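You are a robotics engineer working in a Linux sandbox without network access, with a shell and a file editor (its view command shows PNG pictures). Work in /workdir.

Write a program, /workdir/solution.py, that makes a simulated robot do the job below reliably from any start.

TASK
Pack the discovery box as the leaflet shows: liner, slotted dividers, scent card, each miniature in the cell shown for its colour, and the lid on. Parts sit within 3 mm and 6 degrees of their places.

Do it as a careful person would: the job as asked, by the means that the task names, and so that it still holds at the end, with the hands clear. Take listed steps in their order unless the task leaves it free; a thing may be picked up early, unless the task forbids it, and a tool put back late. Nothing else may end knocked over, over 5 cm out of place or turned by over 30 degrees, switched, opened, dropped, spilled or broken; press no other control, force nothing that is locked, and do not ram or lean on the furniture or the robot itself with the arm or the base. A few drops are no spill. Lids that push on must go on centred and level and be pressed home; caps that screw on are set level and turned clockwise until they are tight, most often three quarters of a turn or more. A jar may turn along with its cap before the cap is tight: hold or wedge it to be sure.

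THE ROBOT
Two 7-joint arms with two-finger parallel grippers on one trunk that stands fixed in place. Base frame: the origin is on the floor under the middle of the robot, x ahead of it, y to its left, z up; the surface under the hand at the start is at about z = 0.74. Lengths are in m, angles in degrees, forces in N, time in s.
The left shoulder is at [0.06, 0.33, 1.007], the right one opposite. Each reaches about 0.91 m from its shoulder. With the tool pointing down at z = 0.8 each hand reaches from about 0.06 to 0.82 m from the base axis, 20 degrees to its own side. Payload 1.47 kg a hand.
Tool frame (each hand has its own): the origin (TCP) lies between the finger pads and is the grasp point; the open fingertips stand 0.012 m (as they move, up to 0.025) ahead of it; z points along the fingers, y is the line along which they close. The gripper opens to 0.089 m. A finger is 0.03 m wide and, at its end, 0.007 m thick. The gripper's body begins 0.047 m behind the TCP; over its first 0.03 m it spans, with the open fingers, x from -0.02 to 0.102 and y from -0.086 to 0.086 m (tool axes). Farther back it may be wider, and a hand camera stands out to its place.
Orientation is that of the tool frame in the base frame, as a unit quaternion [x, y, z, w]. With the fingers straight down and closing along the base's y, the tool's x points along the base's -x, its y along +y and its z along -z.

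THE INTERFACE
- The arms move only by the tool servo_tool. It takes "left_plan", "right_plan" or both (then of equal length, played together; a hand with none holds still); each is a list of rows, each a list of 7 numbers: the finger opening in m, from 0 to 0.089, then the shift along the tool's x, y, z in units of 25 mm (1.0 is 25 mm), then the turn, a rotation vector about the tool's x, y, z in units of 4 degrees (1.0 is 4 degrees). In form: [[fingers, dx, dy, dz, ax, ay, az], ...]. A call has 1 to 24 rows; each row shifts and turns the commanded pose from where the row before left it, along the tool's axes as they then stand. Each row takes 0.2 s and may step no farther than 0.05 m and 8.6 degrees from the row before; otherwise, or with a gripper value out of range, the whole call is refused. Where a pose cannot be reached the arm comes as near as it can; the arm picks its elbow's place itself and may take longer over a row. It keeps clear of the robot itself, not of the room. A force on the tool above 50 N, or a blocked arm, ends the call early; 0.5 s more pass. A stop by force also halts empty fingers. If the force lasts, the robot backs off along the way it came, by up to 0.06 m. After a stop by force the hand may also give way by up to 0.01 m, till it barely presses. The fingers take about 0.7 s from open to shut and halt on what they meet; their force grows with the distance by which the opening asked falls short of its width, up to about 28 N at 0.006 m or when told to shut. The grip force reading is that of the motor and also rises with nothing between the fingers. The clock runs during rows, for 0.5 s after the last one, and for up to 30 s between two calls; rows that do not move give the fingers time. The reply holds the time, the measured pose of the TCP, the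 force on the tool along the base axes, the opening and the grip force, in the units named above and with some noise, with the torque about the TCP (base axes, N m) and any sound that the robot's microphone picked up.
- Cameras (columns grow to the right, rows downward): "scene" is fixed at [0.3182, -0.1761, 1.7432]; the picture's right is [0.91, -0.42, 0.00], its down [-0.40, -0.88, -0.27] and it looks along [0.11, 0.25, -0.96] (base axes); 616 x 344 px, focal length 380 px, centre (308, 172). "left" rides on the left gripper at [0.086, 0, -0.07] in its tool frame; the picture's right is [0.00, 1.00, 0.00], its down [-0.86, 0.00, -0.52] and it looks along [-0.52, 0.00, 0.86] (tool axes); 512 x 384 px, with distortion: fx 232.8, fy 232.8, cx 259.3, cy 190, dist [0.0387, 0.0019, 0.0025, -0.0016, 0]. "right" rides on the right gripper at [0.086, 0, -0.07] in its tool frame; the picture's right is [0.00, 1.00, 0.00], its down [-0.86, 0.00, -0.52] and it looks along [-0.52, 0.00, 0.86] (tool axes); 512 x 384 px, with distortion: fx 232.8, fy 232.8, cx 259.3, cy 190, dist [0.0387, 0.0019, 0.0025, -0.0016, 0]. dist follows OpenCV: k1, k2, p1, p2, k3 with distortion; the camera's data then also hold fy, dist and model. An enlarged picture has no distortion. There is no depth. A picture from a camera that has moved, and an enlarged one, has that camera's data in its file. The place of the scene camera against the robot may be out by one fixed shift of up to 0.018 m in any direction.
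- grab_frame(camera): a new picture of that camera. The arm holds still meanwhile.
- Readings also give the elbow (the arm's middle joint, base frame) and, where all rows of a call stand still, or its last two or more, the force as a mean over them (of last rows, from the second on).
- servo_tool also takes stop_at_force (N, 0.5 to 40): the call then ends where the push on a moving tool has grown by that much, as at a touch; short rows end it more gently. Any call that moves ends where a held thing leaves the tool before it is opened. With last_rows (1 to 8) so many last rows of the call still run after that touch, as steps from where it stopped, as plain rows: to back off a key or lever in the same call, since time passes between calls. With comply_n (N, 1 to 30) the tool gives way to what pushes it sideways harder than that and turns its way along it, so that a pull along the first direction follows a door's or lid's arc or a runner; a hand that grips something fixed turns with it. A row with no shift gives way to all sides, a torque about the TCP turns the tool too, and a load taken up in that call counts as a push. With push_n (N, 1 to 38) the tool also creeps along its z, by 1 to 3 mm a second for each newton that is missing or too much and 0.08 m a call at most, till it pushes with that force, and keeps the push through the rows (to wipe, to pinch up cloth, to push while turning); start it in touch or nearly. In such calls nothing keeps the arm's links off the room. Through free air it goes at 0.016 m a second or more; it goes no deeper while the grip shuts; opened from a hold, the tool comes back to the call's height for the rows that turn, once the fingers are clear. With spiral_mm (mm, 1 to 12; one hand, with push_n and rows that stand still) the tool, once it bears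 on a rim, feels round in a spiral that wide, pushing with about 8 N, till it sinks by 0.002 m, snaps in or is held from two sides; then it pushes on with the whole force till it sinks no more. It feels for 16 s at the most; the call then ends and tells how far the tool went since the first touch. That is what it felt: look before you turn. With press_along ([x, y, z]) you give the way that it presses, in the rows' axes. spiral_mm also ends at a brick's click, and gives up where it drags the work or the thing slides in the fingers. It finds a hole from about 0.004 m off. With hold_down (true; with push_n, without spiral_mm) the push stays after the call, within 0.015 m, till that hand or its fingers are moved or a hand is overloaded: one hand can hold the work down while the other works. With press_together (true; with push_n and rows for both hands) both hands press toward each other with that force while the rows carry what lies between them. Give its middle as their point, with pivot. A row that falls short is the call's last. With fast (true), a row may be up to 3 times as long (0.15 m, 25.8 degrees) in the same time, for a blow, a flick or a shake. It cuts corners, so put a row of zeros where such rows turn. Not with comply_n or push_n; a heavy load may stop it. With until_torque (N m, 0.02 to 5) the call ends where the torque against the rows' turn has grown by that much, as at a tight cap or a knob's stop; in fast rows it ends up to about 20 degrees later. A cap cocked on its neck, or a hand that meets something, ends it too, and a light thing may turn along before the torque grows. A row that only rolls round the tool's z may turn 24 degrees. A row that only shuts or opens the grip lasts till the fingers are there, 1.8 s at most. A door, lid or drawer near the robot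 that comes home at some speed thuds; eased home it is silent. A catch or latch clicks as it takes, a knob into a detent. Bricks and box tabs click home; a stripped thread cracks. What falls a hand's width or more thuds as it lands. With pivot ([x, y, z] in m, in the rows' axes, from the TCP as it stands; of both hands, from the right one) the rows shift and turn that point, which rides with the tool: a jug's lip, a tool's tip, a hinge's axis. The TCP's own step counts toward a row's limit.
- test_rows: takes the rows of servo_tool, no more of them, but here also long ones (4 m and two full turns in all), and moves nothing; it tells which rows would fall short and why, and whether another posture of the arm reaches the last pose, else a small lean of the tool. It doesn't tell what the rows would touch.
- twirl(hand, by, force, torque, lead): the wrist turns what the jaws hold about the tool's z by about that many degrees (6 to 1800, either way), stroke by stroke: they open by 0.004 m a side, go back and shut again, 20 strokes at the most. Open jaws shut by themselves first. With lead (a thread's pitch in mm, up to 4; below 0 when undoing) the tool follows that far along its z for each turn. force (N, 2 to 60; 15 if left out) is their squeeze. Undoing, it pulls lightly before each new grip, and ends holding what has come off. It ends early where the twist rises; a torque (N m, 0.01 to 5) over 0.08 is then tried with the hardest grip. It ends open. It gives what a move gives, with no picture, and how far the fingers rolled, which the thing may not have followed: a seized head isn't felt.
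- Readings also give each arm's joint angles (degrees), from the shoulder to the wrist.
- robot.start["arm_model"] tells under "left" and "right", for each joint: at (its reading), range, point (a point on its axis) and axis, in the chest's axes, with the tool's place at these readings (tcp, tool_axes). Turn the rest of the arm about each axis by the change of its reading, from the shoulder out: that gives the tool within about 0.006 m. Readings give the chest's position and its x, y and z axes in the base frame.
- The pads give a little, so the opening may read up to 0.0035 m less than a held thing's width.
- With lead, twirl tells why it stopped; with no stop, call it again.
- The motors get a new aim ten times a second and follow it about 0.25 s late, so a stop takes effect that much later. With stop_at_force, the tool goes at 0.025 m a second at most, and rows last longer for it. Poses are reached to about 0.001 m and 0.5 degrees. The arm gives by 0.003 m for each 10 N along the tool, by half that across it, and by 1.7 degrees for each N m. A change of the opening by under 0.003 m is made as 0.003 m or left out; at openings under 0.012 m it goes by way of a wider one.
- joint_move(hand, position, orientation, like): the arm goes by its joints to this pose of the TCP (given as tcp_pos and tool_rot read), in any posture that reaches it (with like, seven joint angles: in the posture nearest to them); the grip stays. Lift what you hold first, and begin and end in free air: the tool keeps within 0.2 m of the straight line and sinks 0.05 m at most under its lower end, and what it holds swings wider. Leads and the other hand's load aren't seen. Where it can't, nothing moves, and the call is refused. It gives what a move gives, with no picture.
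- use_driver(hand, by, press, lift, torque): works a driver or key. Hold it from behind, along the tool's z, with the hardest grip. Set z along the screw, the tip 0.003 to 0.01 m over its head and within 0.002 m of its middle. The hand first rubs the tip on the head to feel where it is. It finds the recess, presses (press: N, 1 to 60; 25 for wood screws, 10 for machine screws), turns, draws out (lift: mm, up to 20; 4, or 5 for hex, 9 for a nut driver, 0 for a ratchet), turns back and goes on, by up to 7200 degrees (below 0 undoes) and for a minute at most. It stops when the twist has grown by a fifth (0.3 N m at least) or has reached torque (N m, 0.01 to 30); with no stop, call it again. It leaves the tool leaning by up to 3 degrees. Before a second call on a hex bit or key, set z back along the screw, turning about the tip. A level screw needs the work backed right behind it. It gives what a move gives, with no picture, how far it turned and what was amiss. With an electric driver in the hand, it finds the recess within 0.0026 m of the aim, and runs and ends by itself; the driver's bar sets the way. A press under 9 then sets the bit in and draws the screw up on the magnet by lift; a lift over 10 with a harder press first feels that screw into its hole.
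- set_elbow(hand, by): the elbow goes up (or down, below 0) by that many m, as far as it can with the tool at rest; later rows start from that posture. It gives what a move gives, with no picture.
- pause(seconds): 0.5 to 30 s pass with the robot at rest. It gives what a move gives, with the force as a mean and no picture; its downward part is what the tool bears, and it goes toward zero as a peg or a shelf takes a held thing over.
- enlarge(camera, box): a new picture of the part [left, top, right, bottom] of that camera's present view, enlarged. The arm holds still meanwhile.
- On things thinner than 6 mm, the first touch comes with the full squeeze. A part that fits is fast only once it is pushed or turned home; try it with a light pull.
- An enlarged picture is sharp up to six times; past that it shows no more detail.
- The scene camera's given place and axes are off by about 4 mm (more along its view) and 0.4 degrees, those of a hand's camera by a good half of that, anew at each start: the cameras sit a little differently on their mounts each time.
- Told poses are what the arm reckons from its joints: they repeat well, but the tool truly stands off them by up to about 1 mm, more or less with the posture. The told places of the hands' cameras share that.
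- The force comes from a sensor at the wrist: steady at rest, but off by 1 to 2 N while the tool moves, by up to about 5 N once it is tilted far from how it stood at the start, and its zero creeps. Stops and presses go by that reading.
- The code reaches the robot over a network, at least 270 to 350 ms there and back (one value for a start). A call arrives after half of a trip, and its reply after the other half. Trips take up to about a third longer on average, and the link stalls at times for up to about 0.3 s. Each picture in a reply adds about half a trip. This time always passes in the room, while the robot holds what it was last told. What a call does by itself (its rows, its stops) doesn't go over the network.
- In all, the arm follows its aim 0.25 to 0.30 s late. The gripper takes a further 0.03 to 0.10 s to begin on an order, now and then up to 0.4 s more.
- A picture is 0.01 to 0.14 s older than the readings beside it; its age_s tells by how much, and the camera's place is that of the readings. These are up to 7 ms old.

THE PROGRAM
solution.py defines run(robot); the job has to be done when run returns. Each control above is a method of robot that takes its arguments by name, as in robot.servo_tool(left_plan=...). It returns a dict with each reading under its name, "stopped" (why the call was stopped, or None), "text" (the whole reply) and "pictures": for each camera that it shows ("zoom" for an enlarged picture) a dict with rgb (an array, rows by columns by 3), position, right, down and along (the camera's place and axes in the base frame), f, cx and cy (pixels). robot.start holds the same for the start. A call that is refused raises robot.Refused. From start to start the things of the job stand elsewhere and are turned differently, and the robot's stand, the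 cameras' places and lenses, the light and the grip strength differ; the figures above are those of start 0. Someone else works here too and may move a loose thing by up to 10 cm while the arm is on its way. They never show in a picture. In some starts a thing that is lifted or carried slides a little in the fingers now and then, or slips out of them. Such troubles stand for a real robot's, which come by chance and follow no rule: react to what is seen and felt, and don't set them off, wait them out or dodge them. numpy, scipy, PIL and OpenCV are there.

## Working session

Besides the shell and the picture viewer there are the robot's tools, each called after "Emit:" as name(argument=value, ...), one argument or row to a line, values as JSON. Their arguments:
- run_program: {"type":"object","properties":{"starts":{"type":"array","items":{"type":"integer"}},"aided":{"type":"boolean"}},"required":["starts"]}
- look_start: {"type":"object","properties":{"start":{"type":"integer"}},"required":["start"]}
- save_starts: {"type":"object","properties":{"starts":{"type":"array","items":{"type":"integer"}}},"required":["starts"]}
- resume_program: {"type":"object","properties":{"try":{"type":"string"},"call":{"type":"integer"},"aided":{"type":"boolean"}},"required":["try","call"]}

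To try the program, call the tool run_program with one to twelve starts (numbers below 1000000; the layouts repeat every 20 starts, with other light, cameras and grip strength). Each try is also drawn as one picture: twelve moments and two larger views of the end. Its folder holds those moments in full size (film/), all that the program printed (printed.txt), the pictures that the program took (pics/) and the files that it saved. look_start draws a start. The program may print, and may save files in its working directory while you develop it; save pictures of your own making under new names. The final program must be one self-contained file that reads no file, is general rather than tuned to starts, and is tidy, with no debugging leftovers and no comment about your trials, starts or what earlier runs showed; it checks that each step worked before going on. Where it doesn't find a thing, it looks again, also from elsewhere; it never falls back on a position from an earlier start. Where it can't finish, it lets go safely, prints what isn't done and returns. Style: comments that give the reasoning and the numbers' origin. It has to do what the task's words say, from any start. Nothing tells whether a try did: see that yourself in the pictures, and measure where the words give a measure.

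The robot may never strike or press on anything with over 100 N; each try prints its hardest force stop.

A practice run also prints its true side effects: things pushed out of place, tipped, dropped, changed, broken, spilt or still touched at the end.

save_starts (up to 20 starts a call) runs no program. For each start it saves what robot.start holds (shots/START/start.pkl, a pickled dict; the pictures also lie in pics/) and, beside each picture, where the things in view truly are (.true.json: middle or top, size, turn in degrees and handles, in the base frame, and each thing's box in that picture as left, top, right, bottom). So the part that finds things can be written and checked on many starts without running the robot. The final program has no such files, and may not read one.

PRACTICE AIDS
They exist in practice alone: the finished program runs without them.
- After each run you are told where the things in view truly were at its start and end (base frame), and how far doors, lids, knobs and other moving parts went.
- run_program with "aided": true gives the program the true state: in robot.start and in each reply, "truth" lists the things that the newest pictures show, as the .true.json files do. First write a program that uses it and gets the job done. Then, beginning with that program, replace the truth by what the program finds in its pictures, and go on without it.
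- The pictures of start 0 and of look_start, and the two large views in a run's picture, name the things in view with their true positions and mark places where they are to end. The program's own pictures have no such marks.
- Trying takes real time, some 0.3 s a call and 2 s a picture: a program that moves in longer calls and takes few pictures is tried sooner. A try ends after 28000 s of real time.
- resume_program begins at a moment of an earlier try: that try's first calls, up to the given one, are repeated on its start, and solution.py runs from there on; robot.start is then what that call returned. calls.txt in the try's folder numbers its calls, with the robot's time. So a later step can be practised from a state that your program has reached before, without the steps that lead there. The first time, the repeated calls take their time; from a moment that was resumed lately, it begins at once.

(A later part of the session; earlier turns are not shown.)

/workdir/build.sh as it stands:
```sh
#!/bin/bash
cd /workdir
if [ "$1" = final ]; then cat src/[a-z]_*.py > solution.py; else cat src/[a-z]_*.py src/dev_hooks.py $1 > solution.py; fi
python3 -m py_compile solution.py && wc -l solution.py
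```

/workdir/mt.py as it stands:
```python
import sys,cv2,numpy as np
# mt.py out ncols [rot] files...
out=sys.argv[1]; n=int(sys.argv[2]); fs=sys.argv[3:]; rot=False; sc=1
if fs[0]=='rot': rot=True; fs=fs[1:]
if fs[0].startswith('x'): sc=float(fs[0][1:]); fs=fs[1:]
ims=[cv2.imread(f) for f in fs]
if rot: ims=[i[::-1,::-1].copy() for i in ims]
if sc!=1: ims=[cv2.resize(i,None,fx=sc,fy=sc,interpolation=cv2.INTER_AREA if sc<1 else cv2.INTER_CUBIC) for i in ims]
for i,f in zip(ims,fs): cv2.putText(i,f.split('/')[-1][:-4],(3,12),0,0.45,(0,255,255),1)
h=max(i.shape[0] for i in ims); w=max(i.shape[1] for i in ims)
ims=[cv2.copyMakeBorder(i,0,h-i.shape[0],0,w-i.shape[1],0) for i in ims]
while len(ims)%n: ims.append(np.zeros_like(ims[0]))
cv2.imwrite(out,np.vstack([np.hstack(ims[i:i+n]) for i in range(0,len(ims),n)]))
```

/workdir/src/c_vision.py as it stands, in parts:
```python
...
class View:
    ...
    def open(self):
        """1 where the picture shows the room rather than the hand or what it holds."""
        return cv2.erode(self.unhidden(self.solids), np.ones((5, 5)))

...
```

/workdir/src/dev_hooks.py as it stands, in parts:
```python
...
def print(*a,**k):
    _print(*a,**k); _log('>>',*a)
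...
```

```bash
cd /workdir && cat > tl.py <<'E'
# how many line-ups did each kind of part need?
import re,glob,collections
D=collections.defaultdict(list)
for f in sorted(glob.glob('runs/0[3-9]*/log.txt')):
    cur=None
    for l in open(f):
        if l.startswith('pack '):
            cur=' '.join(l.split()[1:-1]); kind=cur.split()[-1] if 'divider' not in cur else cur.split()[-2]; D[kind].append([0,f[5:8]+'_'+f[14:17]])
        if l.startswith('line_up') and cur: D[kind][-1][0]+=1
for k,v in D.items():
    print(k,sorted(collections.Counter(x[0] for x in v).items()),[x for x in v if x[0]>=4])
E
python tl.py
```

```text
liner [(0, 1), (1, 40), (2, 10), (3, 2), (7, 1), (67, 1)] [[67, '045_910'], [7, '047_814']]
black [(1, 82), (2, 11), (3, 1)] []
yellow [(1, 72), (2, 16), (5, 2)] [[5, '031_703'], [5, '046_908']]
card [(0, 9), (1, 33), (2, 1), (7, 2)] [[7, '041_809'], [7, '047_809']]
miniature [(0, 1), (1, 227), (2, 5), (3, 4), (34, 1)] [[34, '045_910']]
lid [(1, 38), (2, 4)] []
```

```bash
cd /workdir && ./build.sh
```

```text
2573 solution.py
```

Emit:
run_program(
  starts=[1005,1008,1009,1010,1013,1014,1016,1018,1019,1000,1002,1003],
)

```text
start 1005: the program ran to its end; ended at 569 s after 176 calls; force stops 0; side effects: none; picture: runs/048_start1005/film.png
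truly, at the start (base frame, m): discovery box middle [0.58, 0.019, 0.757], turned 0.0 degrees; grooved liner middle [0.629, 0.227, 0.761], turned 48.0 degrees; black divider middle [0.364, 0.312, 0.77], turned -99.0 degrees; yellow divider middle [0.424, 0.302, 0.77], turned -99.0 degrees; black divider middle [0.394, 0.307, 0.77], turned -99.0 degrees; yellow divider middle [0.453, 0.298, 0.77], turned -99.0 degrees; scent card middle [0.483, 0.293, 0.773], turned -99.0 degrees; red miniature middle [0.643, -0.112, 0.768], turned 61.0 degrees; orange miniature middle [0.575, -0.302, 0.768], turned 151.0 degrees; yellow miniature middle [0.374, 0.0, 0.768], turned 83.0 degrees; green miniature middle [0.708, 0.087, 0.768], turned -135.0 degrees; teal miniature middle [0.509, -0.202, 0.768], turned 170.0 degrees; blue miniature middle [0.567, -0.359, 0.768], turned 44.0 degrees; purple miniature middle [0.503, 0.146, 0.77], turned -46.0 degrees; pink miniature middle [0.388, -0.062, 0.768], turned 5.0 degrees; white miniature middle [0.484, -0.03, 0.77], turned 8.0 degrees
truly, at the end (base frame, m): discovery box middle [0.58, 0.019, 0.757], turned 0.0 degrees; grooved liner middle [0.58, 0.019, 0.766], turned 0.0 degrees; black divider middle [0.355, 0.318, 0.763], turned -99.0 degrees; yellow divider middle [0.406, 0.304, 0.77], turned -99.0 degrees; black divider middle [0.378, 0.307, 0.77], turned -99.0 degrees; yellow divider middle [0.436, 0.3, 0.77], turned -99.0 degrees; scent card middle [0.466, 0.296, 0.773], turned -99.0 degrees; red miniature middle [0.643, -0.112, 0.768], turned 61.0 degrees; orange miniature middle [0.575, -0.302, 0.768], turned 151.0 degrees; yellow miniature middle [0.374, 0.0, 0.768], turned 83.0 degrees; green miniature middle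 [0.708, 0.087, 0.768], turned -135.0 degrees; teal miniature middle [0.509, -0.202, 0.768], turned 170.0 degrees; blue miniature middle [0.567, -0.359, 0.768], turned 44.0 degrees; purple miniature middle [0.503, 0.146, 0.77], turned -46.0 degrees; pink miniature middle [0.388, -0.062, 0.768], turned 5.0 degrees; white miniature middle [0.484, -0.03, 0.77], turned 8.0 degrees
Trouble: the first black divider slipped out of the fingers.
Trouble: the fingers missed the first black divider.
Trouble: the fingers missed the first black divider.
Trouble: the fingers missed the first black divider.
Trouble: the fingers missed the first black divider.
Trouble: the fingers met something above the first black divider.
Trouble: the fingers met something above the first black divider.
Trouble: the fingers met something above the first black divider.
Not done: the first black divider could not be packed. Not packed: first black divider, second black divider, first yellow divider, second yellow divider, scent card, red miniature, orange miniature, yellow miniature, green miniature, teal miniature, blue miniature, purple miniature, pink miniature, white miniature, lid.

start 1008: the program ran to its end; ended at 1018 s after 403 calls; force stops 0; side effects: none; picture: runs/048_start1008/film.png
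truly, at the start (base frame, m): discovery box middle [0.609, 0.033, 0.757], turned 144.0 degrees; grooved liner middle [0.59, 0.209, 0.76], turned 151.0 degrees; black divider middle [0.336, 0.203, 0.77], turned -93.0 degrees; yellow divider middle [0.396, 0.2, 0.77], turned -93.0 degrees; black divider middle [0.366, 0.202, 0.77], turned -93.0 degrees; yellow divider middle [0.426, 0.198, 0.77], turned -93.0 degrees; scent card middle [0.456, 0.197, 0.773], turned -93.0 degrees; red miniature middle [0.599, -0.225, 0.768], turned 83.0 degrees; orange miniature middle [0.613, -0.145, 0.77], turned 7.0 degrees; yellow miniature middle [0.382, -0.171, 0.768], turned 147.0 degrees; green miniature middle [0.342, -0.007, 0.768], turned 33.0 degrees; teal miniature middle [0.646, -0.333, 0.768], turned 27.0 degrees; blue miniature middle [0.522, -0.182, 0.768], turned 41.0 degrees; purple miniature middle [0.488, 0.036, 0.77], turned 26.0 degrees; pink miniature middle [0.467, -0.075, 0.77], turned 120.0 degrees; white miniature middle [0.568, -0.345, 0.768], turned -71.0 degrees
truly, at the end (base frame, m): discovery box middle [0.609, 0.033, 0.757], turned 144.0 degrees; grooved liner middle [0.607, 0.033, 0.766], turned -36.0 degrees; black divider middle [0.616, 0.044, 0.764], turned -36.0 degrees; yellow divider middle [0.619, 0.021, 0.764], turned 54.0 degrees; black divider middle [0.596, 0.017, 0.764], turned -36.0 degrees; yellow divider middle [0.593, 0.041, 0.764], turned 54.0 degrees; scent card middle [0.637, 0.076, 0.775], turned -36.0 degrees; red miniature middle [0.599, 0.077, 0.774], turned 144.0 degrees; orange miniature middle [0.626, 0.058, 0.774], turned 54.0 degrees; yellow miniature middle [0.652, 0.038, 0.774], turned -125.0 degrees; green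 miniature middle [0.58, 0.05, 0.774], turned -36.0 degrees; teal miniature middle [0.607, 0.031, 0.774], turned 55.0 degrees; blue miniature middle [0.632, 0.011, 0.774], turned 54.0 degrees; purple miniature middle [0.56, 0.023, 0.774], turned 53.0 degrees; pink miniature middle [0.587, 0.004, 0.774], turned 143.0 degrees; white miniature middle [0.613, -0.016, 0.774], turned -36.0 degrees
The box is packed and closed.

start 1009: the program ran to its end; ended at 1169 s after 428 calls; force stops 0; side effects: none; picture: runs/048_start1009/film.png
truly, at the start (base frame, m): discovery box middle [0.663, 0.004, 0.757], turned -27.0 degrees; grooved liner middle [0.654, 0.281, 0.76], turned 134.0 degrees; black divider middle [0.389, 0.233, 0.77], turned -89.0 degrees; yellow divider middle [0.449, 0.234, 0.77], turned -89.0 degrees; black divider middle [0.419, 0.233, 0.77], turned -89.0 degrees; yellow divider middle [0.479, 0.234, 0.77], turned -89.0 degrees; scent card middle [0.509, 0.235, 0.773], turned -89.0 degrees; red miniature middle [0.569, 0.138, 0.77], turned 3.0 degrees; orange miniature middle [0.582, -0.354, 0.768], turned 149.0 degrees; yellow miniature middle [0.686, -0.132, 0.768], turned -7.0 degrees; green miniature middle [0.729, 0.141, 0.768], turned -165.0 degrees; teal miniature middle [0.459, -0.039, 0.768], turned 139.0 degrees; blue miniature middle [0.475, -0.259, 0.768], turned -23.0 degrees; purple miniature middle [0.428, 0.103, 0.768], turned 82.0 degrees; pink miniature middle [0.707, -0.279, 0.768], turned 63.0 degrees; white miniature middle [0.545, -0.057, 0.769], turned -175.0 degrees
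truly, at the end (base frame, m): discovery box middle [0.663, 0.004, 0.757], turned -27.0 degrees; grooved liner middle [0.663, 0.004, 0.766], turned -27.0 degrees; black divider middle [0.67, 0.016, 0.764], turned -27.0 degrees; yellow divider middle [0.677, -0.006, 0.764], turned -117.0 degrees; black divider middle [0.654, -0.014, 0.764], turned -27.0 degrees; yellow divider middle [0.647, 0.009, 0.764], turned -118.0 degrees; scent card middle [0.688, 0.051, 0.775], turned -27.0 degrees; red miniature middle [0.648, 0.045, 0.774], turned 63.0 degrees; orange miniature middle [0.678, 0.03, 0.774], turned -118.0 degrees; yellow miniature middle [0.707, 0.016, 0.774], turned 62.0 degrees; green miniature middle [0.633, 0.017, 0.774], turned -116.0 degrees; teal miniature middle [0.662, 0.001, 0.774], turned 156.0 degrees; blue miniature middle [0.691, -0.013, 0.774], turned 62.0 degrees; purple miniature middle [0.617, -0.013, 0.774], turned 65.0 degrees; pink miniature middle [0.647, -0.028, 0.774], turned 151.0 degrees; white miniature middle [0.675, -0.043, 0.774], turned -116.0 degrees
The white miniature is not as it was; looking for it.
The box is packed and closed.

start 1010: the program ran to its end; ended at 1452 s after 560 calls; force stops 0; side effects: none; picture: runs/048_start1010/film.png
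truly, at the start (base frame, m): discovery box middle [0.512, -0.085, 0.757], turned 175.0 degrees; grooved liner middle [0.647, 0.151, 0.76], turned -83.0 degrees; black divider middle [0.408, 0.115, 0.77], turned -76.0 degrees; yellow divider middle [0.467, 0.129, 0.77], turned -76.0 degrees; black divider middle [0.437, 0.122, 0.77], turned -76.0 degrees; yellow divider middle [0.496, 0.136, 0.77], turned -76.0 degrees; scent card middle [0.525, 0.143, 0.773], turned -76.0 degrees; red miniature middle [0.671, -0.259, 0.768], turned -121.0 degrees; orange miniature middle [0.826, -0.417, 0.768], turned -124.0 degrees; yellow miniature middle [0.659, -0.035, 0.77], turned -72.0 degrees; green miniature middle [0.417, -0.219, 0.768], turned 129.0 degrees; teal miniature middle [0.495, -0.219, 0.768], turned 113.0 degrees; blue miniature middle [0.77, -0.14, 0.768], turned -170.0 degrees; purple miniature middle [0.643, -0.489, 0.768], turned 138.0 degrees; pink miniature middle [0.709, -0.151, 0.769], turned -108.0 degrees; white miniature middle [0.774, -0.333, 0.768], turned 170.0 degrees
truly, at the end (base frame, m): discovery box middle [0.515, -0.085, 0.757], turned 176.0 degrees; grooved liner middle [0.516, -0.085, 0.766], turned -4.0 degrees; black divider middle [0.517, -0.071, 0.764], turned -4.0 degrees; yellow divider middle [0.533, -0.089, 0.764], turned -93.0 degrees; black divider middle [0.515, -0.104, 0.764], turned -4.0 degrees; yellow divider middle [0.5, -0.087, 0.764], turned -93.0 degrees; scent card middle [0.52, -0.033, 0.775], turned -4.0 degrees; red miniature middle [0.485, -0.053, 0.774], turned -4.0 degrees; orange miniature middle [0.517, -0.055, 0.774], turned -4.0 degrees; green miniature middle [0.483, -0.085, 0.774], turned 86.0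 degrees; teal miniature middle [0.516, -0.088, 0.774], turned 88.0 degrees; blue miniature middle [0.549, -0.09, 0.774], turned 178.0 degrees; pink miniature middle [0.515, -0.12, 0.774], turned -92.0 degrees; white miniature middle [0.548, -0.123, 0.774], turned 176.0 degrees; ribboned lid middle [0.517, -0.085, 0.801], turned 176.0 degrees; tube connector middle [0.42, 0.343, 0.746], turned 0.0 degrees
Trouble: the scent card slipped out of the fingers.
The liner is not where it was; looking for it.
Trouble: the green miniature slipped out of the fingers.
Trouble: the fingers missed the green miniature.
The box is packed and closed.

start 1013: the program ran to its end; ended at 1276 s after 502 calls; force stops 0; side effects: none; picture: runs/048_start1013/film.png
truly, at the start (base frame, m): discovery box middle [0.518, -0.03, 0.757], turned -24.0 degrees; grooved liner middle [0.559, 0.255, 0.76], turned -72.0 degrees; black divider middle [0.316, 0.278, 0.77], turned -100.0 degrees; yellow divider middle [0.375, 0.268, 0.77], turned -100.0 degrees; black divider middle [0.346, 0.273, 0.77], turned -100.0 degrees; yellow divider middle [0.405, 0.262, 0.77], turned -100.0 degrees; scent card middle [0.434, 0.257, 0.773], turned -100.0 degrees; red miniature middle [0.505, -0.29, 0.768], turned 73.0 degrees; orange miniature middle [0.356, -0.344, 0.768], turned -53.0 degrees; yellow miniature middle [0.396, 0.009, 0.769], turned 41.0 degrees; green miniature middle [0.657, 0.128, 0.768], turned -62.0 degrees; teal miniature middle [0.586, -0.282, 0.768], turned -104.0 degrees; blue miniature middle [0.581, -0.42, 0.768], turned 151.0 degrees; purple miniature middle [0.407, 0.084, 0.77], turned 75.0 degrees; pink miniature middle [0.675, -0.296, 0.768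], turned -24.0 degrees; white miniature middle [0.546, -0.195, 0.768], turned -168.0 degrees
truly, at the end (base frame, m): discovery box middle [0.518, -0.03, 0.757], turned -24.0 degrees; grooved liner middle [0.518, -0.03, 0.766], turned -23.0 degrees; black divider middle [0.523, -0.018, 0.764], turned -23.0 degrees; yellow divider middle [0.532, -0.039, 0.764], turned -113.0 degrees; black divider middle [0.51, -0.048, 0.764], turned -24.0 degrees; yellow divider middle [0.502, -0.026, 0.764], turned -113.0 degrees; scent card middle [0.538, 0.019, 0.775], turned -24.0 degrees; red miniature middle [0.499, 0.01, 0.774], turned 157.0 degrees; orange miniature middle [0.529, -0.003, 0.774], turned -24.0 degrees; yellow miniature middle [0.561, -0.016, 0.774], turned 68.0 degrees; green miniature middle [0.487, -0.019, 0.774], turned -24.0 degrees; teal miniature middle [0.518, -0.033, 0.774], turned -23.0 degrees; blue miniature middle [0.548, -0.047, 0.774], turned -113.0 degrees; purple miniature middle [0.474, -0.05, 0.774], turned 67.0 degrees; pink miniature middle [0.505, -0.063, 0.774], turned 67.0 degrees; white miniature middle [0.535, -0.077, 0.774], turned -114.0 degrees
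The box is packed and closed.

start 1014: the program ran to its end; ended at 1058 s after 420 calls; force stops 0; side effects: none; picture: runs/048_start1014/film.png
truly, at the start (base frame, m): discovery box middle [0.539, 0.049, 0.757], turned -120.0 degrees; grooved liner middle [0.618, 0.267, 0.76], turned 82.0 degrees; black divider middle [0.392, 0.276, 0.77], turned -117.0 degrees; yellow divider middle [0.446, 0.249, 0.77], turned -117.0 degrees; black divider middle [0.419, 0.263, 0.77], turned -117.0 degrees; yellow divider middle [0.472, 0.235, 0.77], turned -117.0 degrees; scent card middle [0.499, 0.222, 0.773], turned -117.0 degrees; red miniature middle [0.583, -0.123, 0.768], turned -63.0 degrees; orange miniature middle [0.496, -0.209, 0.768], turned -19.0 degrees; yellow miniature middle [0.373, 0.12, 0.768], turned -54.0 degrees; green miniature middle [0.561, -0.178, 0.768], turned -173.0 degrees; teal miniature middle [0.343, -0.282, 0.768], turned 34.0 degrees; blue miniature middle [0.712, -0.269, 0.768], turned 157.0 degrees; purple miniature middle [0.341, 0.052, 0.768], turned 64.0 degrees; pink miniature middle [0.615, -0.196, 0.768], turned 76.0 degrees; white miniature middle [0.66, -0.397, 0.768], turned -156.0 degrees
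truly, at the end (base frame, m): discovery box middle [0.539, 0.049, 0.757], turned -120.0 degrees; grooved liner middle [0.539, 0.048, 0.766], turned 60.0 degrees; black divider middle [0.527, 0.055, 0.764], turned -120.0 degrees; yellow divider middle [0.55, 0.061, 0.764], turned 150.0 degrees; black divider middle [0.556, 0.038, 0.764], turned 60.0 degrees; yellow divider middle [0.533, 0.032, 0.764], turned 150.0 degrees; scent card middle [0.494, 0.075, 0.775], turned 60.0 degrees; red miniature middle [0.497, 0.035, 0.774], turned -120.0 degrees; orange miniature middle [0.513, 0.064, 0.774], turned -30.0 degrees; yellow miniature middle [0.53, 0.092, 0.774], turned -30.0 degrees; green miniature middle [0.524, 0.018, 0.774], turned -121.0 degrees; teal miniature middle [0.541, 0.046, 0.774], turned 60.0 degrees; blue miniature middle [0.558, 0.075, 0.774], turned -122.0 degrees; purple miniature middle [0.554, 0.002, 0.774], turned -29.0 degrees; pink miniature middle [0.57, 0.03, 0.774], turned 150.0 degrees; white miniature middle [0.587, 0.059, 0.774], turned -120.0 degrees
Trouble: the pink miniature slipped out of the fingers.
The box is packed and closed.

start 1016: the program ran to its end; ended at 1175 s after 427 calls; force stops 0; side effects: none; picture: runs/048_start1016/film.png
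truly, at the start (base frame, m): discovery box middle [0.494, -0.008, 0.757], turned 112.0 degrees; grooved liner middle [0.653, 0.211, 0.76], turned -174.0 degrees; black divider middle [0.44, 0.189, 0.77], turned -85.0 degrees; yellow divider middle [0.5, 0.194, 0.77], turned -85.0 degrees; black divider middle [0.47, 0.192, 0.77], turned -85.0 degrees; yellow divider middle [0.53, 0.197, 0.77], turned -85.0 degrees; scent card middle [0.56, 0.2, 0.773], turned -85.0 degrees; red miniature middle [0.606, -0.293, 0.768], turned 67.0 degrees; orange miniature middle [0.701, -0.356, 0.768], turned 1.0 degrees; yellow miniature middle [0.646, 0.085, 0.768], turned 54.0 degrees; green miniature middle [0.568, -0.131, 0.77], turned -8.0 degrees; teal miniature middle [0.581, -0.455, 0.768], turned 137.0 degrees; blue miniature middle [0.607, -0.038, 0.77], turned -170.0 degrees; purple miniature middle [0.404, -0.381, 0.768], turned 106.0 degrees; pink miniature middle [0.761, -0.371, 0.768], turned 123.0 degrees; white miniature middle [0.545, -0.317, 0.768], turned 97.0 degrees
truly, at the end (base frame, m): discovery box middle [0.494, -0.008, 0.757], turned 112.0 degrees; grooved liner middle [0.494, -0.008, 0.766], turned -67.0 degrees; black divider middle [0.506, -0.003, 0.764], turned -67.0 degrees; yellow divider middle [0.497, -0.024, 0.764], turned 23.0 degrees; black divider middle [0.476, -0.016, 0.763], turned -67.0 degrees; yellow divider middle [0.484, 0.006, 0.764], turned 23.0 degrees; scent card middle [0.541, 0.013, 0.776], turned -66.0 degrees; red miniature middle [0.508, 0.034, 0.774], turned 113.0 degrees; orange miniature middle [0.521, 0.004, 0.774], turned 24.0 degrees; yellow miniature middle [0.534, -0.026, 0.775], turned 112.0 degrees; green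 miniature middle [0.478, 0.021, 0.773], turned 23.0 degrees; teal miniature middle [0.491, -0.008, 0.774], turned -157.0 degrees; blue miniature middle [0.504, -0.039, 0.774], turned -158.0 degrees; purple miniature middle [0.448, 0.009, 0.773], turned 113.0 degrees; pink miniature middle [0.761, -0.371, 0.768], turned 123.0 degrees; white miniature middle [0.545, -0.317, 0.768], turned 97.0 degrees
Trouble: the fingers missed the yellow miniature.
The pink miniature is not as it was; looking for it.
Not done: the pink miniature was not found. Not packed: pink miniature, white miniature, lid.

start 1018: the program ran to its end; ended at 1065 s after 423 calls; force stops 0; side effects: none; picture: runs/048_start1018/film.png
truly, at the start (base frame, m): discovery box middle [0.368, 0.015, 0.756], turned -54.0 degrees; grooved liner middle [0.596, 0.173, 0.76], turned -178.0 degrees; black divider middle [0.347, 0.182, 0.77], turned -79.0 degrees; yellow divider middle [0.406, 0.194, 0.77], turned -79.0 degrees; black divider middle [0.377, 0.188, 0.77], turned -79.0 degrees; yellow divider middle [0.436, 0.199, 0.77], turned -79.0 degrees; scent card middle [0.465, 0.205, 0.773], turned -79.0 degrees; red miniature middle [0.606, -0.25, 0.768], turned 94.0 degrees; orange miniature middle [0.636, 0.001, 0.768], turned -22.0 degrees; yellow miniature middle [0.419, -0.425, 0.768], turned -20.0 degrees; green miniature middle [0.495, -0.212, 0.768], turned 93.0 degrees; teal miniature middle [0.483, -0.051, 0.77], turned -178.0 degrees; blue miniature middle [0.608, -0.198, 0.768], turned -123.0 degrees; purple miniature middle [0.535, -0.302, 0.768], turned 57.0 degrees; pink miniature middle [0.546, -0.19, 0.768], turned 45.0 degrees; white miniature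 middle [0.666, -0.332, 0.768], turned 6.0 degrees
truly, at the end (base frame, m): discovery box middle [0.367, 0.015, 0.756], turned -54.0 degrees; grooved liner middle [0.366, 0.015, 0.765], turned -54.0 degrees; black divider middle [0.377, 0.023, 0.763], turned -54.0 degrees; black divider middle [0.35, 0.004, 0.763], turned -54.0 degrees; yellow divider middle [0.354, 0.027, 0.763], turned 36.0 degrees; scent card middle [0.408, 0.046, 0.775], turned -54.0 degrees; red miniature middle [0.371, 0.059, 0.773], turned 126.0 degrees; orange miniature middle [0.39, 0.033, 0.774], turned -55.0 degrees; yellow miniature middle [0.41, 0.006, 0.774], turned 36.0 degrees; green miniature middle [0.344, 0.039, 0.773], turned 126.0 degrees; teal miniature middle [0.364, 0.014, 0.773], turned -146.0 degrees; blue miniature middle [0.382, -0.013, 0.774], turned -145.0 degrees; purple miniature middle [0.318, 0.021, 0.773], turned 124.0 degrees; pink miniature middle [0.336, -0.006, 0.773], turned 37.0 degrees; white miniature middle [0.355, -0.032, 0.773], turned 35.0 degrees; ribboned lid middle [0.365, 0.015, 0.8], turned -54.0 degrees
Trouble: the lid slipped out of the fingers.
The box is packed and closed.

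start 1019: the program ran to its end; ended at 991 s after 390 calls; force stops 0; side effects: none; picture: runs/048_start1019/film.png
truly, at the start (base frame, m): discovery box middle [0.377, 0.122, 0.757], turned 130.0 degrees; grooved liner middle [0.605, 0.323, 0.76], turned 132.0 degrees; black divider middle [0.338, 0.302, 0.77], turned -78.0 degrees; yellow divider middle [0.397, 0.315, 0.77], turned -78.0 degrees; black divider middle [0.368, 0.309, 0.77], turned -78.0 degrees; yellow divider middle [0.426, 0.321, 0.77], turned -78.0 degrees; scent card middle [0.456, 0.328, 0.773], turned -78.0 degrees; red miniature middle [0.346, -0.099, 0.768], turned 48.0 degrees; orange miniature middle [0.569, -0.107, 0.768], turned 34.0 degrees; yellow miniature middle [0.45, -0.136, 0.768], turned -24.0 degrees; green miniature middle [0.648, -0.053, 0.768], turned 41.0 degrees; teal miniature middle [0.509, -0.131, 0.768], turned -66.0 degrees; blue miniature middle [0.717, -0.275, 0.768], turned 139.0 degrees; purple miniature middle [0.581, 0.13, 0.77], turned 13.0 degrees; pink miniature middle [0.557, -0.208, 0.768], turned -106.0 degrees; white miniature middle [0.539, 0.068, 0.77], turned 173.0 degrees
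truly, at the end (base frame, m): discovery box middle [0.378, 0.121, 0.756], turned 130.0 degrees; grooved liner middle [0.377, 0.12, 0.765], turned -50.0 degrees; black divider middle [0.388, 0.129, 0.764], turned -50.0 degrees; yellow divider middle [0.386, 0.106, 0.764], turned 40.0 degrees; black divider middle [0.362, 0.108, 0.763], turned -50.0 degrees; yellow divider middle [0.365, 0.131, 0.763], turned 40.0 degrees; scent card middle [0.417, 0.154, 0.775], turned -50.0 degrees; red miniature middle [0.379, 0.165, 0.773], turned 130.0 degrees; orange miniature middle [0.4, 0.14, 0.774], turned 39.0 degrees; yellow miniature middle [0.421, 0.115, 0.774], turned -51.0 degrees; green miniature middle [0.353, 0.144, 0.773], turned 40.0 degrees; teal miniature middle [0.374, 0.118, 0.773], turned -50.0 degrees; blue miniature middle [0.396, 0.093, 0.774], turned 130.0 degrees; purple miniature middle [0.329, 0.122, 0.773], turned -51.0 degrees; pink miniature middle [0.349, 0.096, 0.773], turned -49.0 degrees; white miniature middle [0.371, 0.071, 0.773], turned 129.0 degrees
The box is packed and closed.

start 1000: the program ran to its end; ended at 1139 s after 442 calls; force stops 0; side effects: none; picture: runs/048_start1000/film.png
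truly, at the start (base frame, m): discovery box middle [0.648, 0.092, 0.757], turned -172.0 degrees; grooved liner middle [0.612, 0.28, 0.76], turned -10.0 degrees; black divider middle [0.363, 0.309, 0.77], turned -104.0 degrees; yellow divider middle [0.421, 0.294, 0.77], turned -104.0 degrees; black divider middle [0.392, 0.302, 0.77], turned -104.0 degrees; yellow divider middle [0.45, 0.287, 0.77], turned -104.0 degrees; scent card middle [0.479, 0.28, 0.773], turned -104.0 degrees; red miniature middle [0.516, 0.017, 0.77], turned 99.0 degrees; orange miniature middle [0.541, -0.157, 0.768], turned -18.0 degrees; yellow miniature middle [0.485, -0.199, 0.768], turned -111.0 degrees; green miniature middle [0.592, -0.338, 0.768], turned 66.0 degrees; teal miniature middle [0.721, -0.145, 0.768], turned 131.0 degrees; blue miniature middle [0.534, -0.074, 0.768], turned -143.0 degrees; purple miniature middle [0.48, -0.317, 0.768], turned -172.0 degrees; pink miniature middle [0.531, 0.112, 0.77], turned 87.0 degrees; white miniature middle [0.431, -0.247, 0.768], turned 133.0 degrees
truly, at the end (base frame, m): discovery box middle [0.649, 0.091, 0.757], turned -171.0 degrees; grooved liner middle [0.65, 0.091, 0.766], turned 8.0 degrees; black divider middle [0.648, 0.104, 0.764], turned -172.0 degrees; yellow divider middle [0.667, 0.09, 0.763], turned 98.0 degrees; black divider middle [0.653, 0.072, 0.764], turned -172.0 degrees; yellow divider middle [0.634, 0.085, 0.764], turned 98.0 degrees; scent card middle [0.643, 0.143, 0.775], turned -171.0 degrees; red miniature middle [0.614, 0.116, 0.775], turned 9.0 degrees; orange miniature middle [0.647, 0.12, 0.774], turned -82.0 degrees; yellow miniature middle [0.679, 0.125, 0.773], turned -174.0 degrees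; green miniature middle [0.619, 0.084, 0.775], turned 97.0 degrees; teal miniature middle [0.651, 0.088, 0.774], turned 98.0 degrees; blue miniature middle [0.683, 0.092, 0.773], turned -82.0 degrees; purple miniature middle [0.623, 0.05, 0.775], turned -172.0 degrees; pink miniature middle [0.656, 0.055, 0.774], turned 100.0 degrees; white miniature middle [0.687, 0.06, 0.773], turned -171.0 degrees
Trouble: the left hand did not arrive (5 mm short).
The white miniature is not as it was; looking for it.
The box is packed and closed.

start 1002: the program ran to its end; ended at 1450 s after 522 calls; force stops 0; side effects: none; picture: runs/048_start1002/film.png
truly, at the start (base frame, m): discovery box middle [0.672, 0.069, 0.757], turned -47.0 degrees; grooved liner middle [0.681, 0.295, 0.76], turned 178.0 degrees; black divider middle [0.387, 0.3, 0.77], turned -94.0 degrees; yellow divider middle [0.447, 0.297, 0.77], turned -94.0 degrees; black divider middle [0.417, 0.299, 0.77], turned -94.0 degrees; yellow divider middle [0.477, 0.295, 0.77], turned -94.0 degrees; scent card middle [0.507, 0.293, 0.773], turned -94.0 degrees; red miniature middle [0.881, -0.165, 0.768], turned -71.0 degrees; orange miniature middle [0.403, -0.234, 0.768], turned -30.0 degrees; yellow miniature middle [0.462, -0.003, 0.768], turned -49.0 degrees; green miniature middle [0.678, -0.338, 0.768], turned 115.0 degrees; teal miniature middle [0.456, -0.142, 0.768], turned -1.0 degrees; blue miniature middle [0.576, -0.358, 0.768], turned 50.0 degrees; purple miniature middle [0.648, -0.136, 0.768], turned -104.0 degrees; pink miniature middle [0.403, -0.122, 0.768], turned -165.0 degrees; white miniature middle [0.563, -0.265, 0.768], turned -18.0 degrees
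truly, at the end (base frame, m): discovery box middle [0.673, 0.07, 0.757], turned -47.0 degrees; grooved liner middle [0.674, 0.07, 0.766], turned 134.0 degrees; black divider middle [0.664, 0.061, 0.764], turned -46.0 degrees; yellow divider middle [0.664, 0.084, 0.764], turned 43.0 degrees; black divider middle [0.687, 0.083, 0.764], turned -46.0 degrees; yellow divider middle [0.687, 0.06, 0.764], turned 44.0 degrees; scent card middle [0.636, 0.034, 0.775], turned -46.0 degrees; red miniature middle [0.676, 0.025, 0.774], turned -136.0 degrees; yellow miniature middle [0.629, 0.072, 0.774], turned 45.0 degrees; ribboned lid middle [0.675, 0.07, 0.801], turned -46.0 degrees; tube connector middle [0.42, 0.493, 0.746], turned 0.0 degrees; divider rack middle [0.447, 0.296, 0.751], turned -94.0 degrees; tube connector middle [0.457, 0.515, 0.746], turned 0.0 degrees; tube connector middle [0.494, 0.497, 0.746], turned 0.0 degrees; tube connector middle [0.531, 0.509, 0.746], turned 0.0 degrees; marine feed bottle middle [0.625, 0.505, 0.795], turned -90.0 degrees
Trouble: the red miniature slipped out of the fingers.
Trouble: the purple miniature slipped out of the fingers.
The box is packed and closed.

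start 1003: the program ran to its end; ended at 1239 s after 501 calls; force stops 0; side effects: none; picture: runs/048_start1003/film.png
truly, at the start (base frame, m): discovery box middle [0.572, -0.037, 0.757], turned 138.0 degrees; grooved liner middle [0.668, 0.187, 0.76], turned -140.0 degrees; black divider middle [0.402, 0.175, 0.77], turned -109.0 degrees; yellow divider middle [0.459, 0.156, 0.77], turned -109.0 degrees; black divider middle [0.43, 0.165, 0.77], turned -109.0 degrees; yellow divider middle [0.487, 0.146, 0.77], turned -109.0 degrees; scent card middle [0.516, 0.136, 0.773], turned -109.0 degrees; red miniature middle [0.422, -0.176, 0.768], turned -175.0 degrees; orange miniature middle [0.731, -0.235, 0.768], turned -120.0 degrees; yellow miniature middle [0.628, -0.172, 0.768], turned 116.0 degrees; green miniature middle [0.725, -0.141, 0.768], turned -12.0 degrees; teal miniature middle [0.496, -0.179, 0.768], turned 16.0 degrees; blue miniature middle [0.717, -0.043, 0.768], turned 46.0 degrees; purple miniature middle [0.451, 0.003, 0.768], turned -41.0 degrees; pink miniature middle [0.624, -0.391, 0.768], turned 115.0 degrees; white miniature middle [0.498, -0.424, 0.768], turned 65.0 degrees
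truly, at the end (base frame, m): discovery box middle [0.572, -0.037, 0.757], turned 138.0 degrees; grooved liner middle [0.573, -0.037, 0.766], turned -43.0 degrees; black divider middle [0.582, -0.026, 0.764], turned -43.0 degrees; yellow divider middle [0.583, -0.05, 0.764], turned 47.0 degrees; black divider middle [0.56, -0.051, 0.764], turned -42.0 degrees; yellow divider middle [0.559, -0.027, 0.764], turned 47.0 degrees; scent card middle [0.609, 0.001, 0.775], turned -43.0 degrees; orange miniature middle [0.594, -0.014, 0.774], turned -43.0 degrees; yellow miniature middle [0.617, -0.037, 0.774], turned 137.0 degrees; green miniature middle [0.547, -0.017, 0.774], turned -43.0 degrees; teal miniature middle [0.57, -0.038, 0.774], turned 47.0 degrees; blue miniature middle [0.596, -0.061, 0.774], turned 47.0 degrees; purple miniature middle [0.524, -0.041, 0.774], turned -41.0 degrees; pink miniature middle [0.549, -0.063, 0.774], turned 138.0 degrees; white miniature middle [0.572, -0.085, 0.774], turned 136.0 degrees; ribboned lid middle [0.574, -0.037, 0.801], turned -43.0 degrees
Trouble: the green miniature slipped out of the fingers.
The white miniature is not as it was; looking for it.
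The box is packed and closed.
```

```bash
cd /workdir; grep -n -A110 "^pack first black" runs/048_start1005/log.txt | cut -c1-210
```

```text
49:pack first black divider  c79
50-locate rack  c79
51-   spot Rack  1.55 [424.0 300.0 740.0 yaw -98.0 tilt 0.0]
52-   fit008 Rack m=0.98 n=465 [424.3 302.3 741.0 yaw -98.8 tilt 0.6] d=[-2.27, 0.01, 0.01, 0.56, 0.28, -0.83] 
53-   fit009 Plate m=0.97 n=92 [364.7 311.5 752.4 yaw -98.9 tilt 0.4] d=[-0.01, -0.18, -0.06, -0.36, 0.01, -0.09] 
54-   plan left span 2 tool [364.5 311.3 791.8 yaw -98.9 tilt 0.4] effort 0.6 place None 0s
55-pick left first black divider  c82 j=[-139, 13, 144, 139, -9, 52, 11] [451.9 301.9 904.7 yaw 179.8 tilt 0.3]
56-   feel l 834>792 short=0.0 err=[-0.5, 0.1, -0.3] dF=[-0.1, 0.1, 0.0] dQ=[-0.01, -0.03, -0.0] gap=10.4 c84
57-   feel l 792>812 short=0.0 err=[-0.8, 0.2, -0.4] dF=[-1.3, 0.1, -0.5] dQ=[-0.07, 0.07, 0.01] gap=2.0 c86
58-line_up left  c86 j=[-140, 18, 139, 161, -22, 35, 100] [363.7 311.5 811.4 yaw -99.1 tilt 0.3]
59-   STOP c87 stopped in row 7 (left hand): the held thing left the tool; the commanded pose is now the measured one [0.3694, 0.3035, 0.9041] [0.3301, -0.3999, 1.061] 0.0 0.0888
60->> Trouble: the first black divider slipped out of the fingers.
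61-locate_fallen first black divider  c87
62-examine_fallen first black divider   c87
63-   loose010 Plate m=0.99 n=81 [362.9 313.4 761.2 yaw 80.9 tilt 62.1] d=[-0.0, 0.0, -0.0, -0.0, -0.0, -0.0] merit 0.94 mid [379. 311. 770.] slots 2.78
64-   plan left span 36 tool [367.8 264.0 792.9 yaw 80.9 tilt 26.2] effort 7.7 place None 0s
65-pick left first black divider  c94 j=[-116, 38, 124, 151, -37, 59, 6] [381.3 296.6 883.3 yaw 149.8 tilt 0.1]
66-   feel l 841>793 short=0.0 err=[0.6, -0.2, 0.1] dF=[0.9, 0.2, 0.6] dQ=[-0.09, -0.01, -0.0] gap=45.6 c97
67-   feel l 793>784 short=10.3 err=[-1.4, -4.3, 9.3] dF=[-0.3, -0.4, -0.2] dQ=[-0.02, 0.01, -0.0] gap=45.6 c98
68->> Trouble: the fingers missed the first black divider.
69-locate_fallen first black divider  c101
70-examine_fallen first black divider   c101
71-   loose011 Plate m=0.77 n=113 [385.5 313.7 762.9 yaw 126.6 tilt 89.7] d=[0.0, 0.0, 0.0, 0.0, 0.0, 0.0] merit 0.86 mid [368. 317. 763.] slots 3.51
72-   plan left span 36 tool [371.5 338.5 788.6 yaw -99.5 tilt 0.4] effort 5.7 place None 0s
73-pick left first black divider  c108 j=[-129, 32, 132, 150, -28, 56, 54] [390.9 317.7 894.9 yaw -150.0 tilt 0.1]
74-   feel l 834>789 short=0.0 err=[0.4, 0.1, -0.2] dF=[0.1, 0.1, 0.3] dQ=[0.01, -0.01, -0.01] gap=44.8 c110
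75-   feel l 789>785 short=1.2 err=[0.5, -0.4, 1.1] dF=[0.2, 0.2, 0.3] dQ=[0.03, -0.05, 0.0] gap=44.8 c111
76->> Trouble: the fingers missed the first black divider.
77-locate_fallen first black divider  c114
78-examine_fallen first black divider   c114
79-   loose012 Plate m=0.94 n=114 [385.6 313.6 762.8 yaw 165.4 tilt 90.0] d=[-0.0, 0.0, 0.0, 0.0, 0.0, 0.0] merit 1.01 mid [368. 317. 763.] slots 3.70
80-   plan left span 36 tool [371.5 338.4 788.5 yaw -99.5 tilt 0.1] effort 5.5 place None 0s
81-pick left first black divider  c121 j=[-115, 43, 122, 150, -41, 63, 7] [380.1 309.6 888.6 yaw 149.7 tilt 0.5]
82-   feel l 834>789 short=0.0 err=[0.1, -0.1, 0.1] dF=[-0.5, 0.3, 0.2] dQ=[-0.07, -0.03, 0.0] gap=45.2 c124
83-   feel l 789>785 short=1.0 err=[-0.1, 0.1, 1.0] dF=[0.3, 0.4, 0.4] dQ=[0.02, 0.01, -0.02] gap=45.2 c125
84-   STOP c126 stopped in row 1 (left hand): the held thing left the tool; the commanded pose is now the measured one [0.3715, 0.3385, 0.7868] [0.33, -0.3999, 1.061] 0.0377 0.0888
85->> Trouble: the fingers missed the first black divider.
86-locate_fallen first black divider  c128
87-examine_fallen first black divider   c128
88-   loose013 Plate m=0.94 n=113 [349.6 319.6 763.4 yaw -91.2 tilt 88.7] d=[0.0, -0.0, -0.0, -0.0, 0.0, -0.0] merit 1.01 mid [367. 317. 763.] slots -3.57
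89-   plan left span 36 tool [371.6 338.3 788.6 yaw -99.5 tilt 1.3] effort 6.1 place None 0s
90-pick left first black divider  c135 j=[-114, 44, 121, 150, -42, 64, 8] [380.5 309.6 887.6 yaw 149.9 tilt 0.2]
91-   feel l 834>789 short=0.0 err=[0.2, -0.4, -0.1] dF=[0.2, 0.0, -0.1] dQ=[0.02, 0.02, -0.0] gap=44.8 c138
92-   feel l 789>785 short=1.6 err=[0.7, -0.7, 1.6] dF=[0.0, 0.4, 0.4] dQ=[0.01, -0.05, -0.01] gap=44.8 c139
93->> Trouble: the fingers missed the first black divider.
94-locate_fallen first black divider  c142
95-examine_fallen first black divider   c142
96-   loose014 Plate m=0.87 n=117 [369.9 316.8 762.9 yaw 10.0 tilt 89.9] d=[-0.0, -0.0, 0.0, -0.0, 0.0, 0.0] merit 0.96 mid [352. 320. 763.] slots 3.56
97-   plan left span 36 tool [348.4 298.3 788.7 yaw 80.2 tilt 0.2] effort 2.2 place None 0s
98-pick left first black divider  c149 j=[-113, 46, 120, 150, -44, 65, 9] [379.6 308.4 888.3 yaw 149.7 tilt 0.4]
99-   feel l 834>789 short=22.8 err=[1.0, -0.5, 22.8] dF=[-0.3, 0.1, 0.5] dQ=[0.07, 0.01, 0.01] gap=44.8 c151
100->> Trouble: the fingers met something above the first black divider.
101-locate_fallen first black divider  c152
102-examine_fallen first black divider   c152
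103-   loose015 Plate m=0.93 n=115 [370.3 316.8 762.8 yaw -99.9 tilt 88.6] d=[-0.0, -0.0, -0.0, 0.0, 0.0, 0.0] merit 1.01 mid [353. 320. 763.] slots 3.77
104-   plan left span 36 tool [357.0 341.4 788.9 yaw -99.9 tilt 1.4] effort 3.4 place None 0s
105-pick left first black divider  c159 j=[-130, 39, 132, 154, -34, 59, 58] [364.2 326.8 887.7 yaw -150.0 tilt 0.2]
106-   feel l 835>789 short=22.9 err=[1.5, -0.0, 22.9] dF=[0.2, 0.1, 0.3] dQ=[-0.01, 0.04, -0.01] gap=44.8 c161
107->> Trouble: the fingers met something above the first black divider.
108-locate_fallen first black divider  c162
109-examine_fallen first black divider   c162
110-   loose016 Plate m=0.87 n=127 [370.0 317.0 762.9 yaw 115.5 tilt 89.8] d=[0.0, 0.0, 0.0, 0.0, 0.0, 0.0] merit 0.98 mid [352. 320. 763.] slots 3.65
111-   plan left span 36 tool [336.2 274.2 785.1 yaw 80.2 tilt 31.4] effort 3.9 place None 0s
112-pick left first black divider  c169 j=[-116, 49, 122, 153, -44, 67, 10] [364.7 312.9 888.2 yaw 150.0 tilt 0.2]
113-   feel l 841>785 short=6.0 err=[-1.7, 0.9, 5.8] dF=[-1.5, 1.0, 0.9] dQ=[0.13, 0.06, -0.04] gap=45.2 c172
114->> Trouble: the fingers met something above the first black divider.
115->> Not done: the first black divider could not be packed. Not packed: first black divider, second black divider, first yellow divider, second yellow divider, scent card, red miniature, orange miniature, yel
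116-   joint_move [-14.5, -39.5, 0.1, 135.7, -0.2, 83.9, -14.5] [0.3297, 0.4002, 1.0601] c176
117-real 598s cpu 87s
```

```bash
cd /workdir && grep -n "spot Miniature pink" runs/048_start1016/log.txt; grep -n -A70 "^pack pink" runs/048_start1016/log.txt | cut -c1-210
```

```text
14:   spot Miniature pink 0.68 [762.0 -364.0 740.0 yaw -0.0 tilt 0.0]
276:   spot Miniature pink 0.52 [756.5 -361.5 740.0 yaw -0.0 tilt 0.0]
274:pack pink miniature  c367
275-locate_miniature pink miniature  c367
276-   spot Miniature pink 0.52 [756.5 -361.5 740.0 yaw -0.0 tilt 0.0]
277-   fit085 Miniature m=0.58 n=117 [754.4 -360.7 740.7 yaw 56.5 tilt 6.3] d=[-0.37, 2.17, -0.33, -2.86, -5.63, -3.36] 
278->> The pink miniature is not as it was; looking for it.
279-   blobs [[764.0, -371.0, 767.0]]
280-examine pink miniature  c378
281-   joint_move [-14.4, -39.5, 0.0, 135.7, -0.1, 83.8, -14.5] [0.3298, -0.3999, 1.0597] c384
282-   fallen086 Miniature m=0.98 n=113 [761.2 -370.9 740.4 yaw 33.2 tilt 0.3] d=[-2.76, 0.1, -26.63, 0.03, -0.26, 33.17] mid [ 761. -371.  768.] axis [-0. -0.  1.] []
283-   cap pink 0.46
284-overview  c386
285-   blobs [[762.0, -368.0, 776.0]]
286-examine pink miniature  c400
287-   joint_move [-14.5, -39.5, 0.1, 135.6, -0.2, 83.9, -14.2] [0.3298, -0.4001, 1.0601] c404
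288-   fallen087 Miniature m=0.97 n=105 [761.3 -370.9 740.2 yaw 33.3 tilt 0.1] d=[-0.74, -2.91, -35.81, -0.01, -0.1, 33.32] mid [ 761. -371.  768.] axis [-0. -0.  1.] []
289-overview  c410
290-   joint_move [-14.4, -39.6, -0.2, 135.7, 0.0, 83.8, -14.5] [0.33, -0.4001, 1.0601] c412
291-   blobs [[762.0, -368.0, 776.0]]
292->> Not done: the pink miniature was not found. Not packed: pink miniature, white miniature, lid.
293-real 1515s cpu 93s
```

```bash
cd /workdir && python mt.py v/a.png 1 runs/048_start1005/fits/010_Plate.jpg runs/048_start1005/fits/012_Plate.jpg runs/048_start1005/fits/015_Plate.jpg;  python mt.py v/b.png 1 runs/048_start1016/fits/085_Miniature.jpg runs/048_start1016/fits/086_Fallen.jpg runs/048_start1016/fits/087_Fallen.jpg
```

```text
(no output)
```

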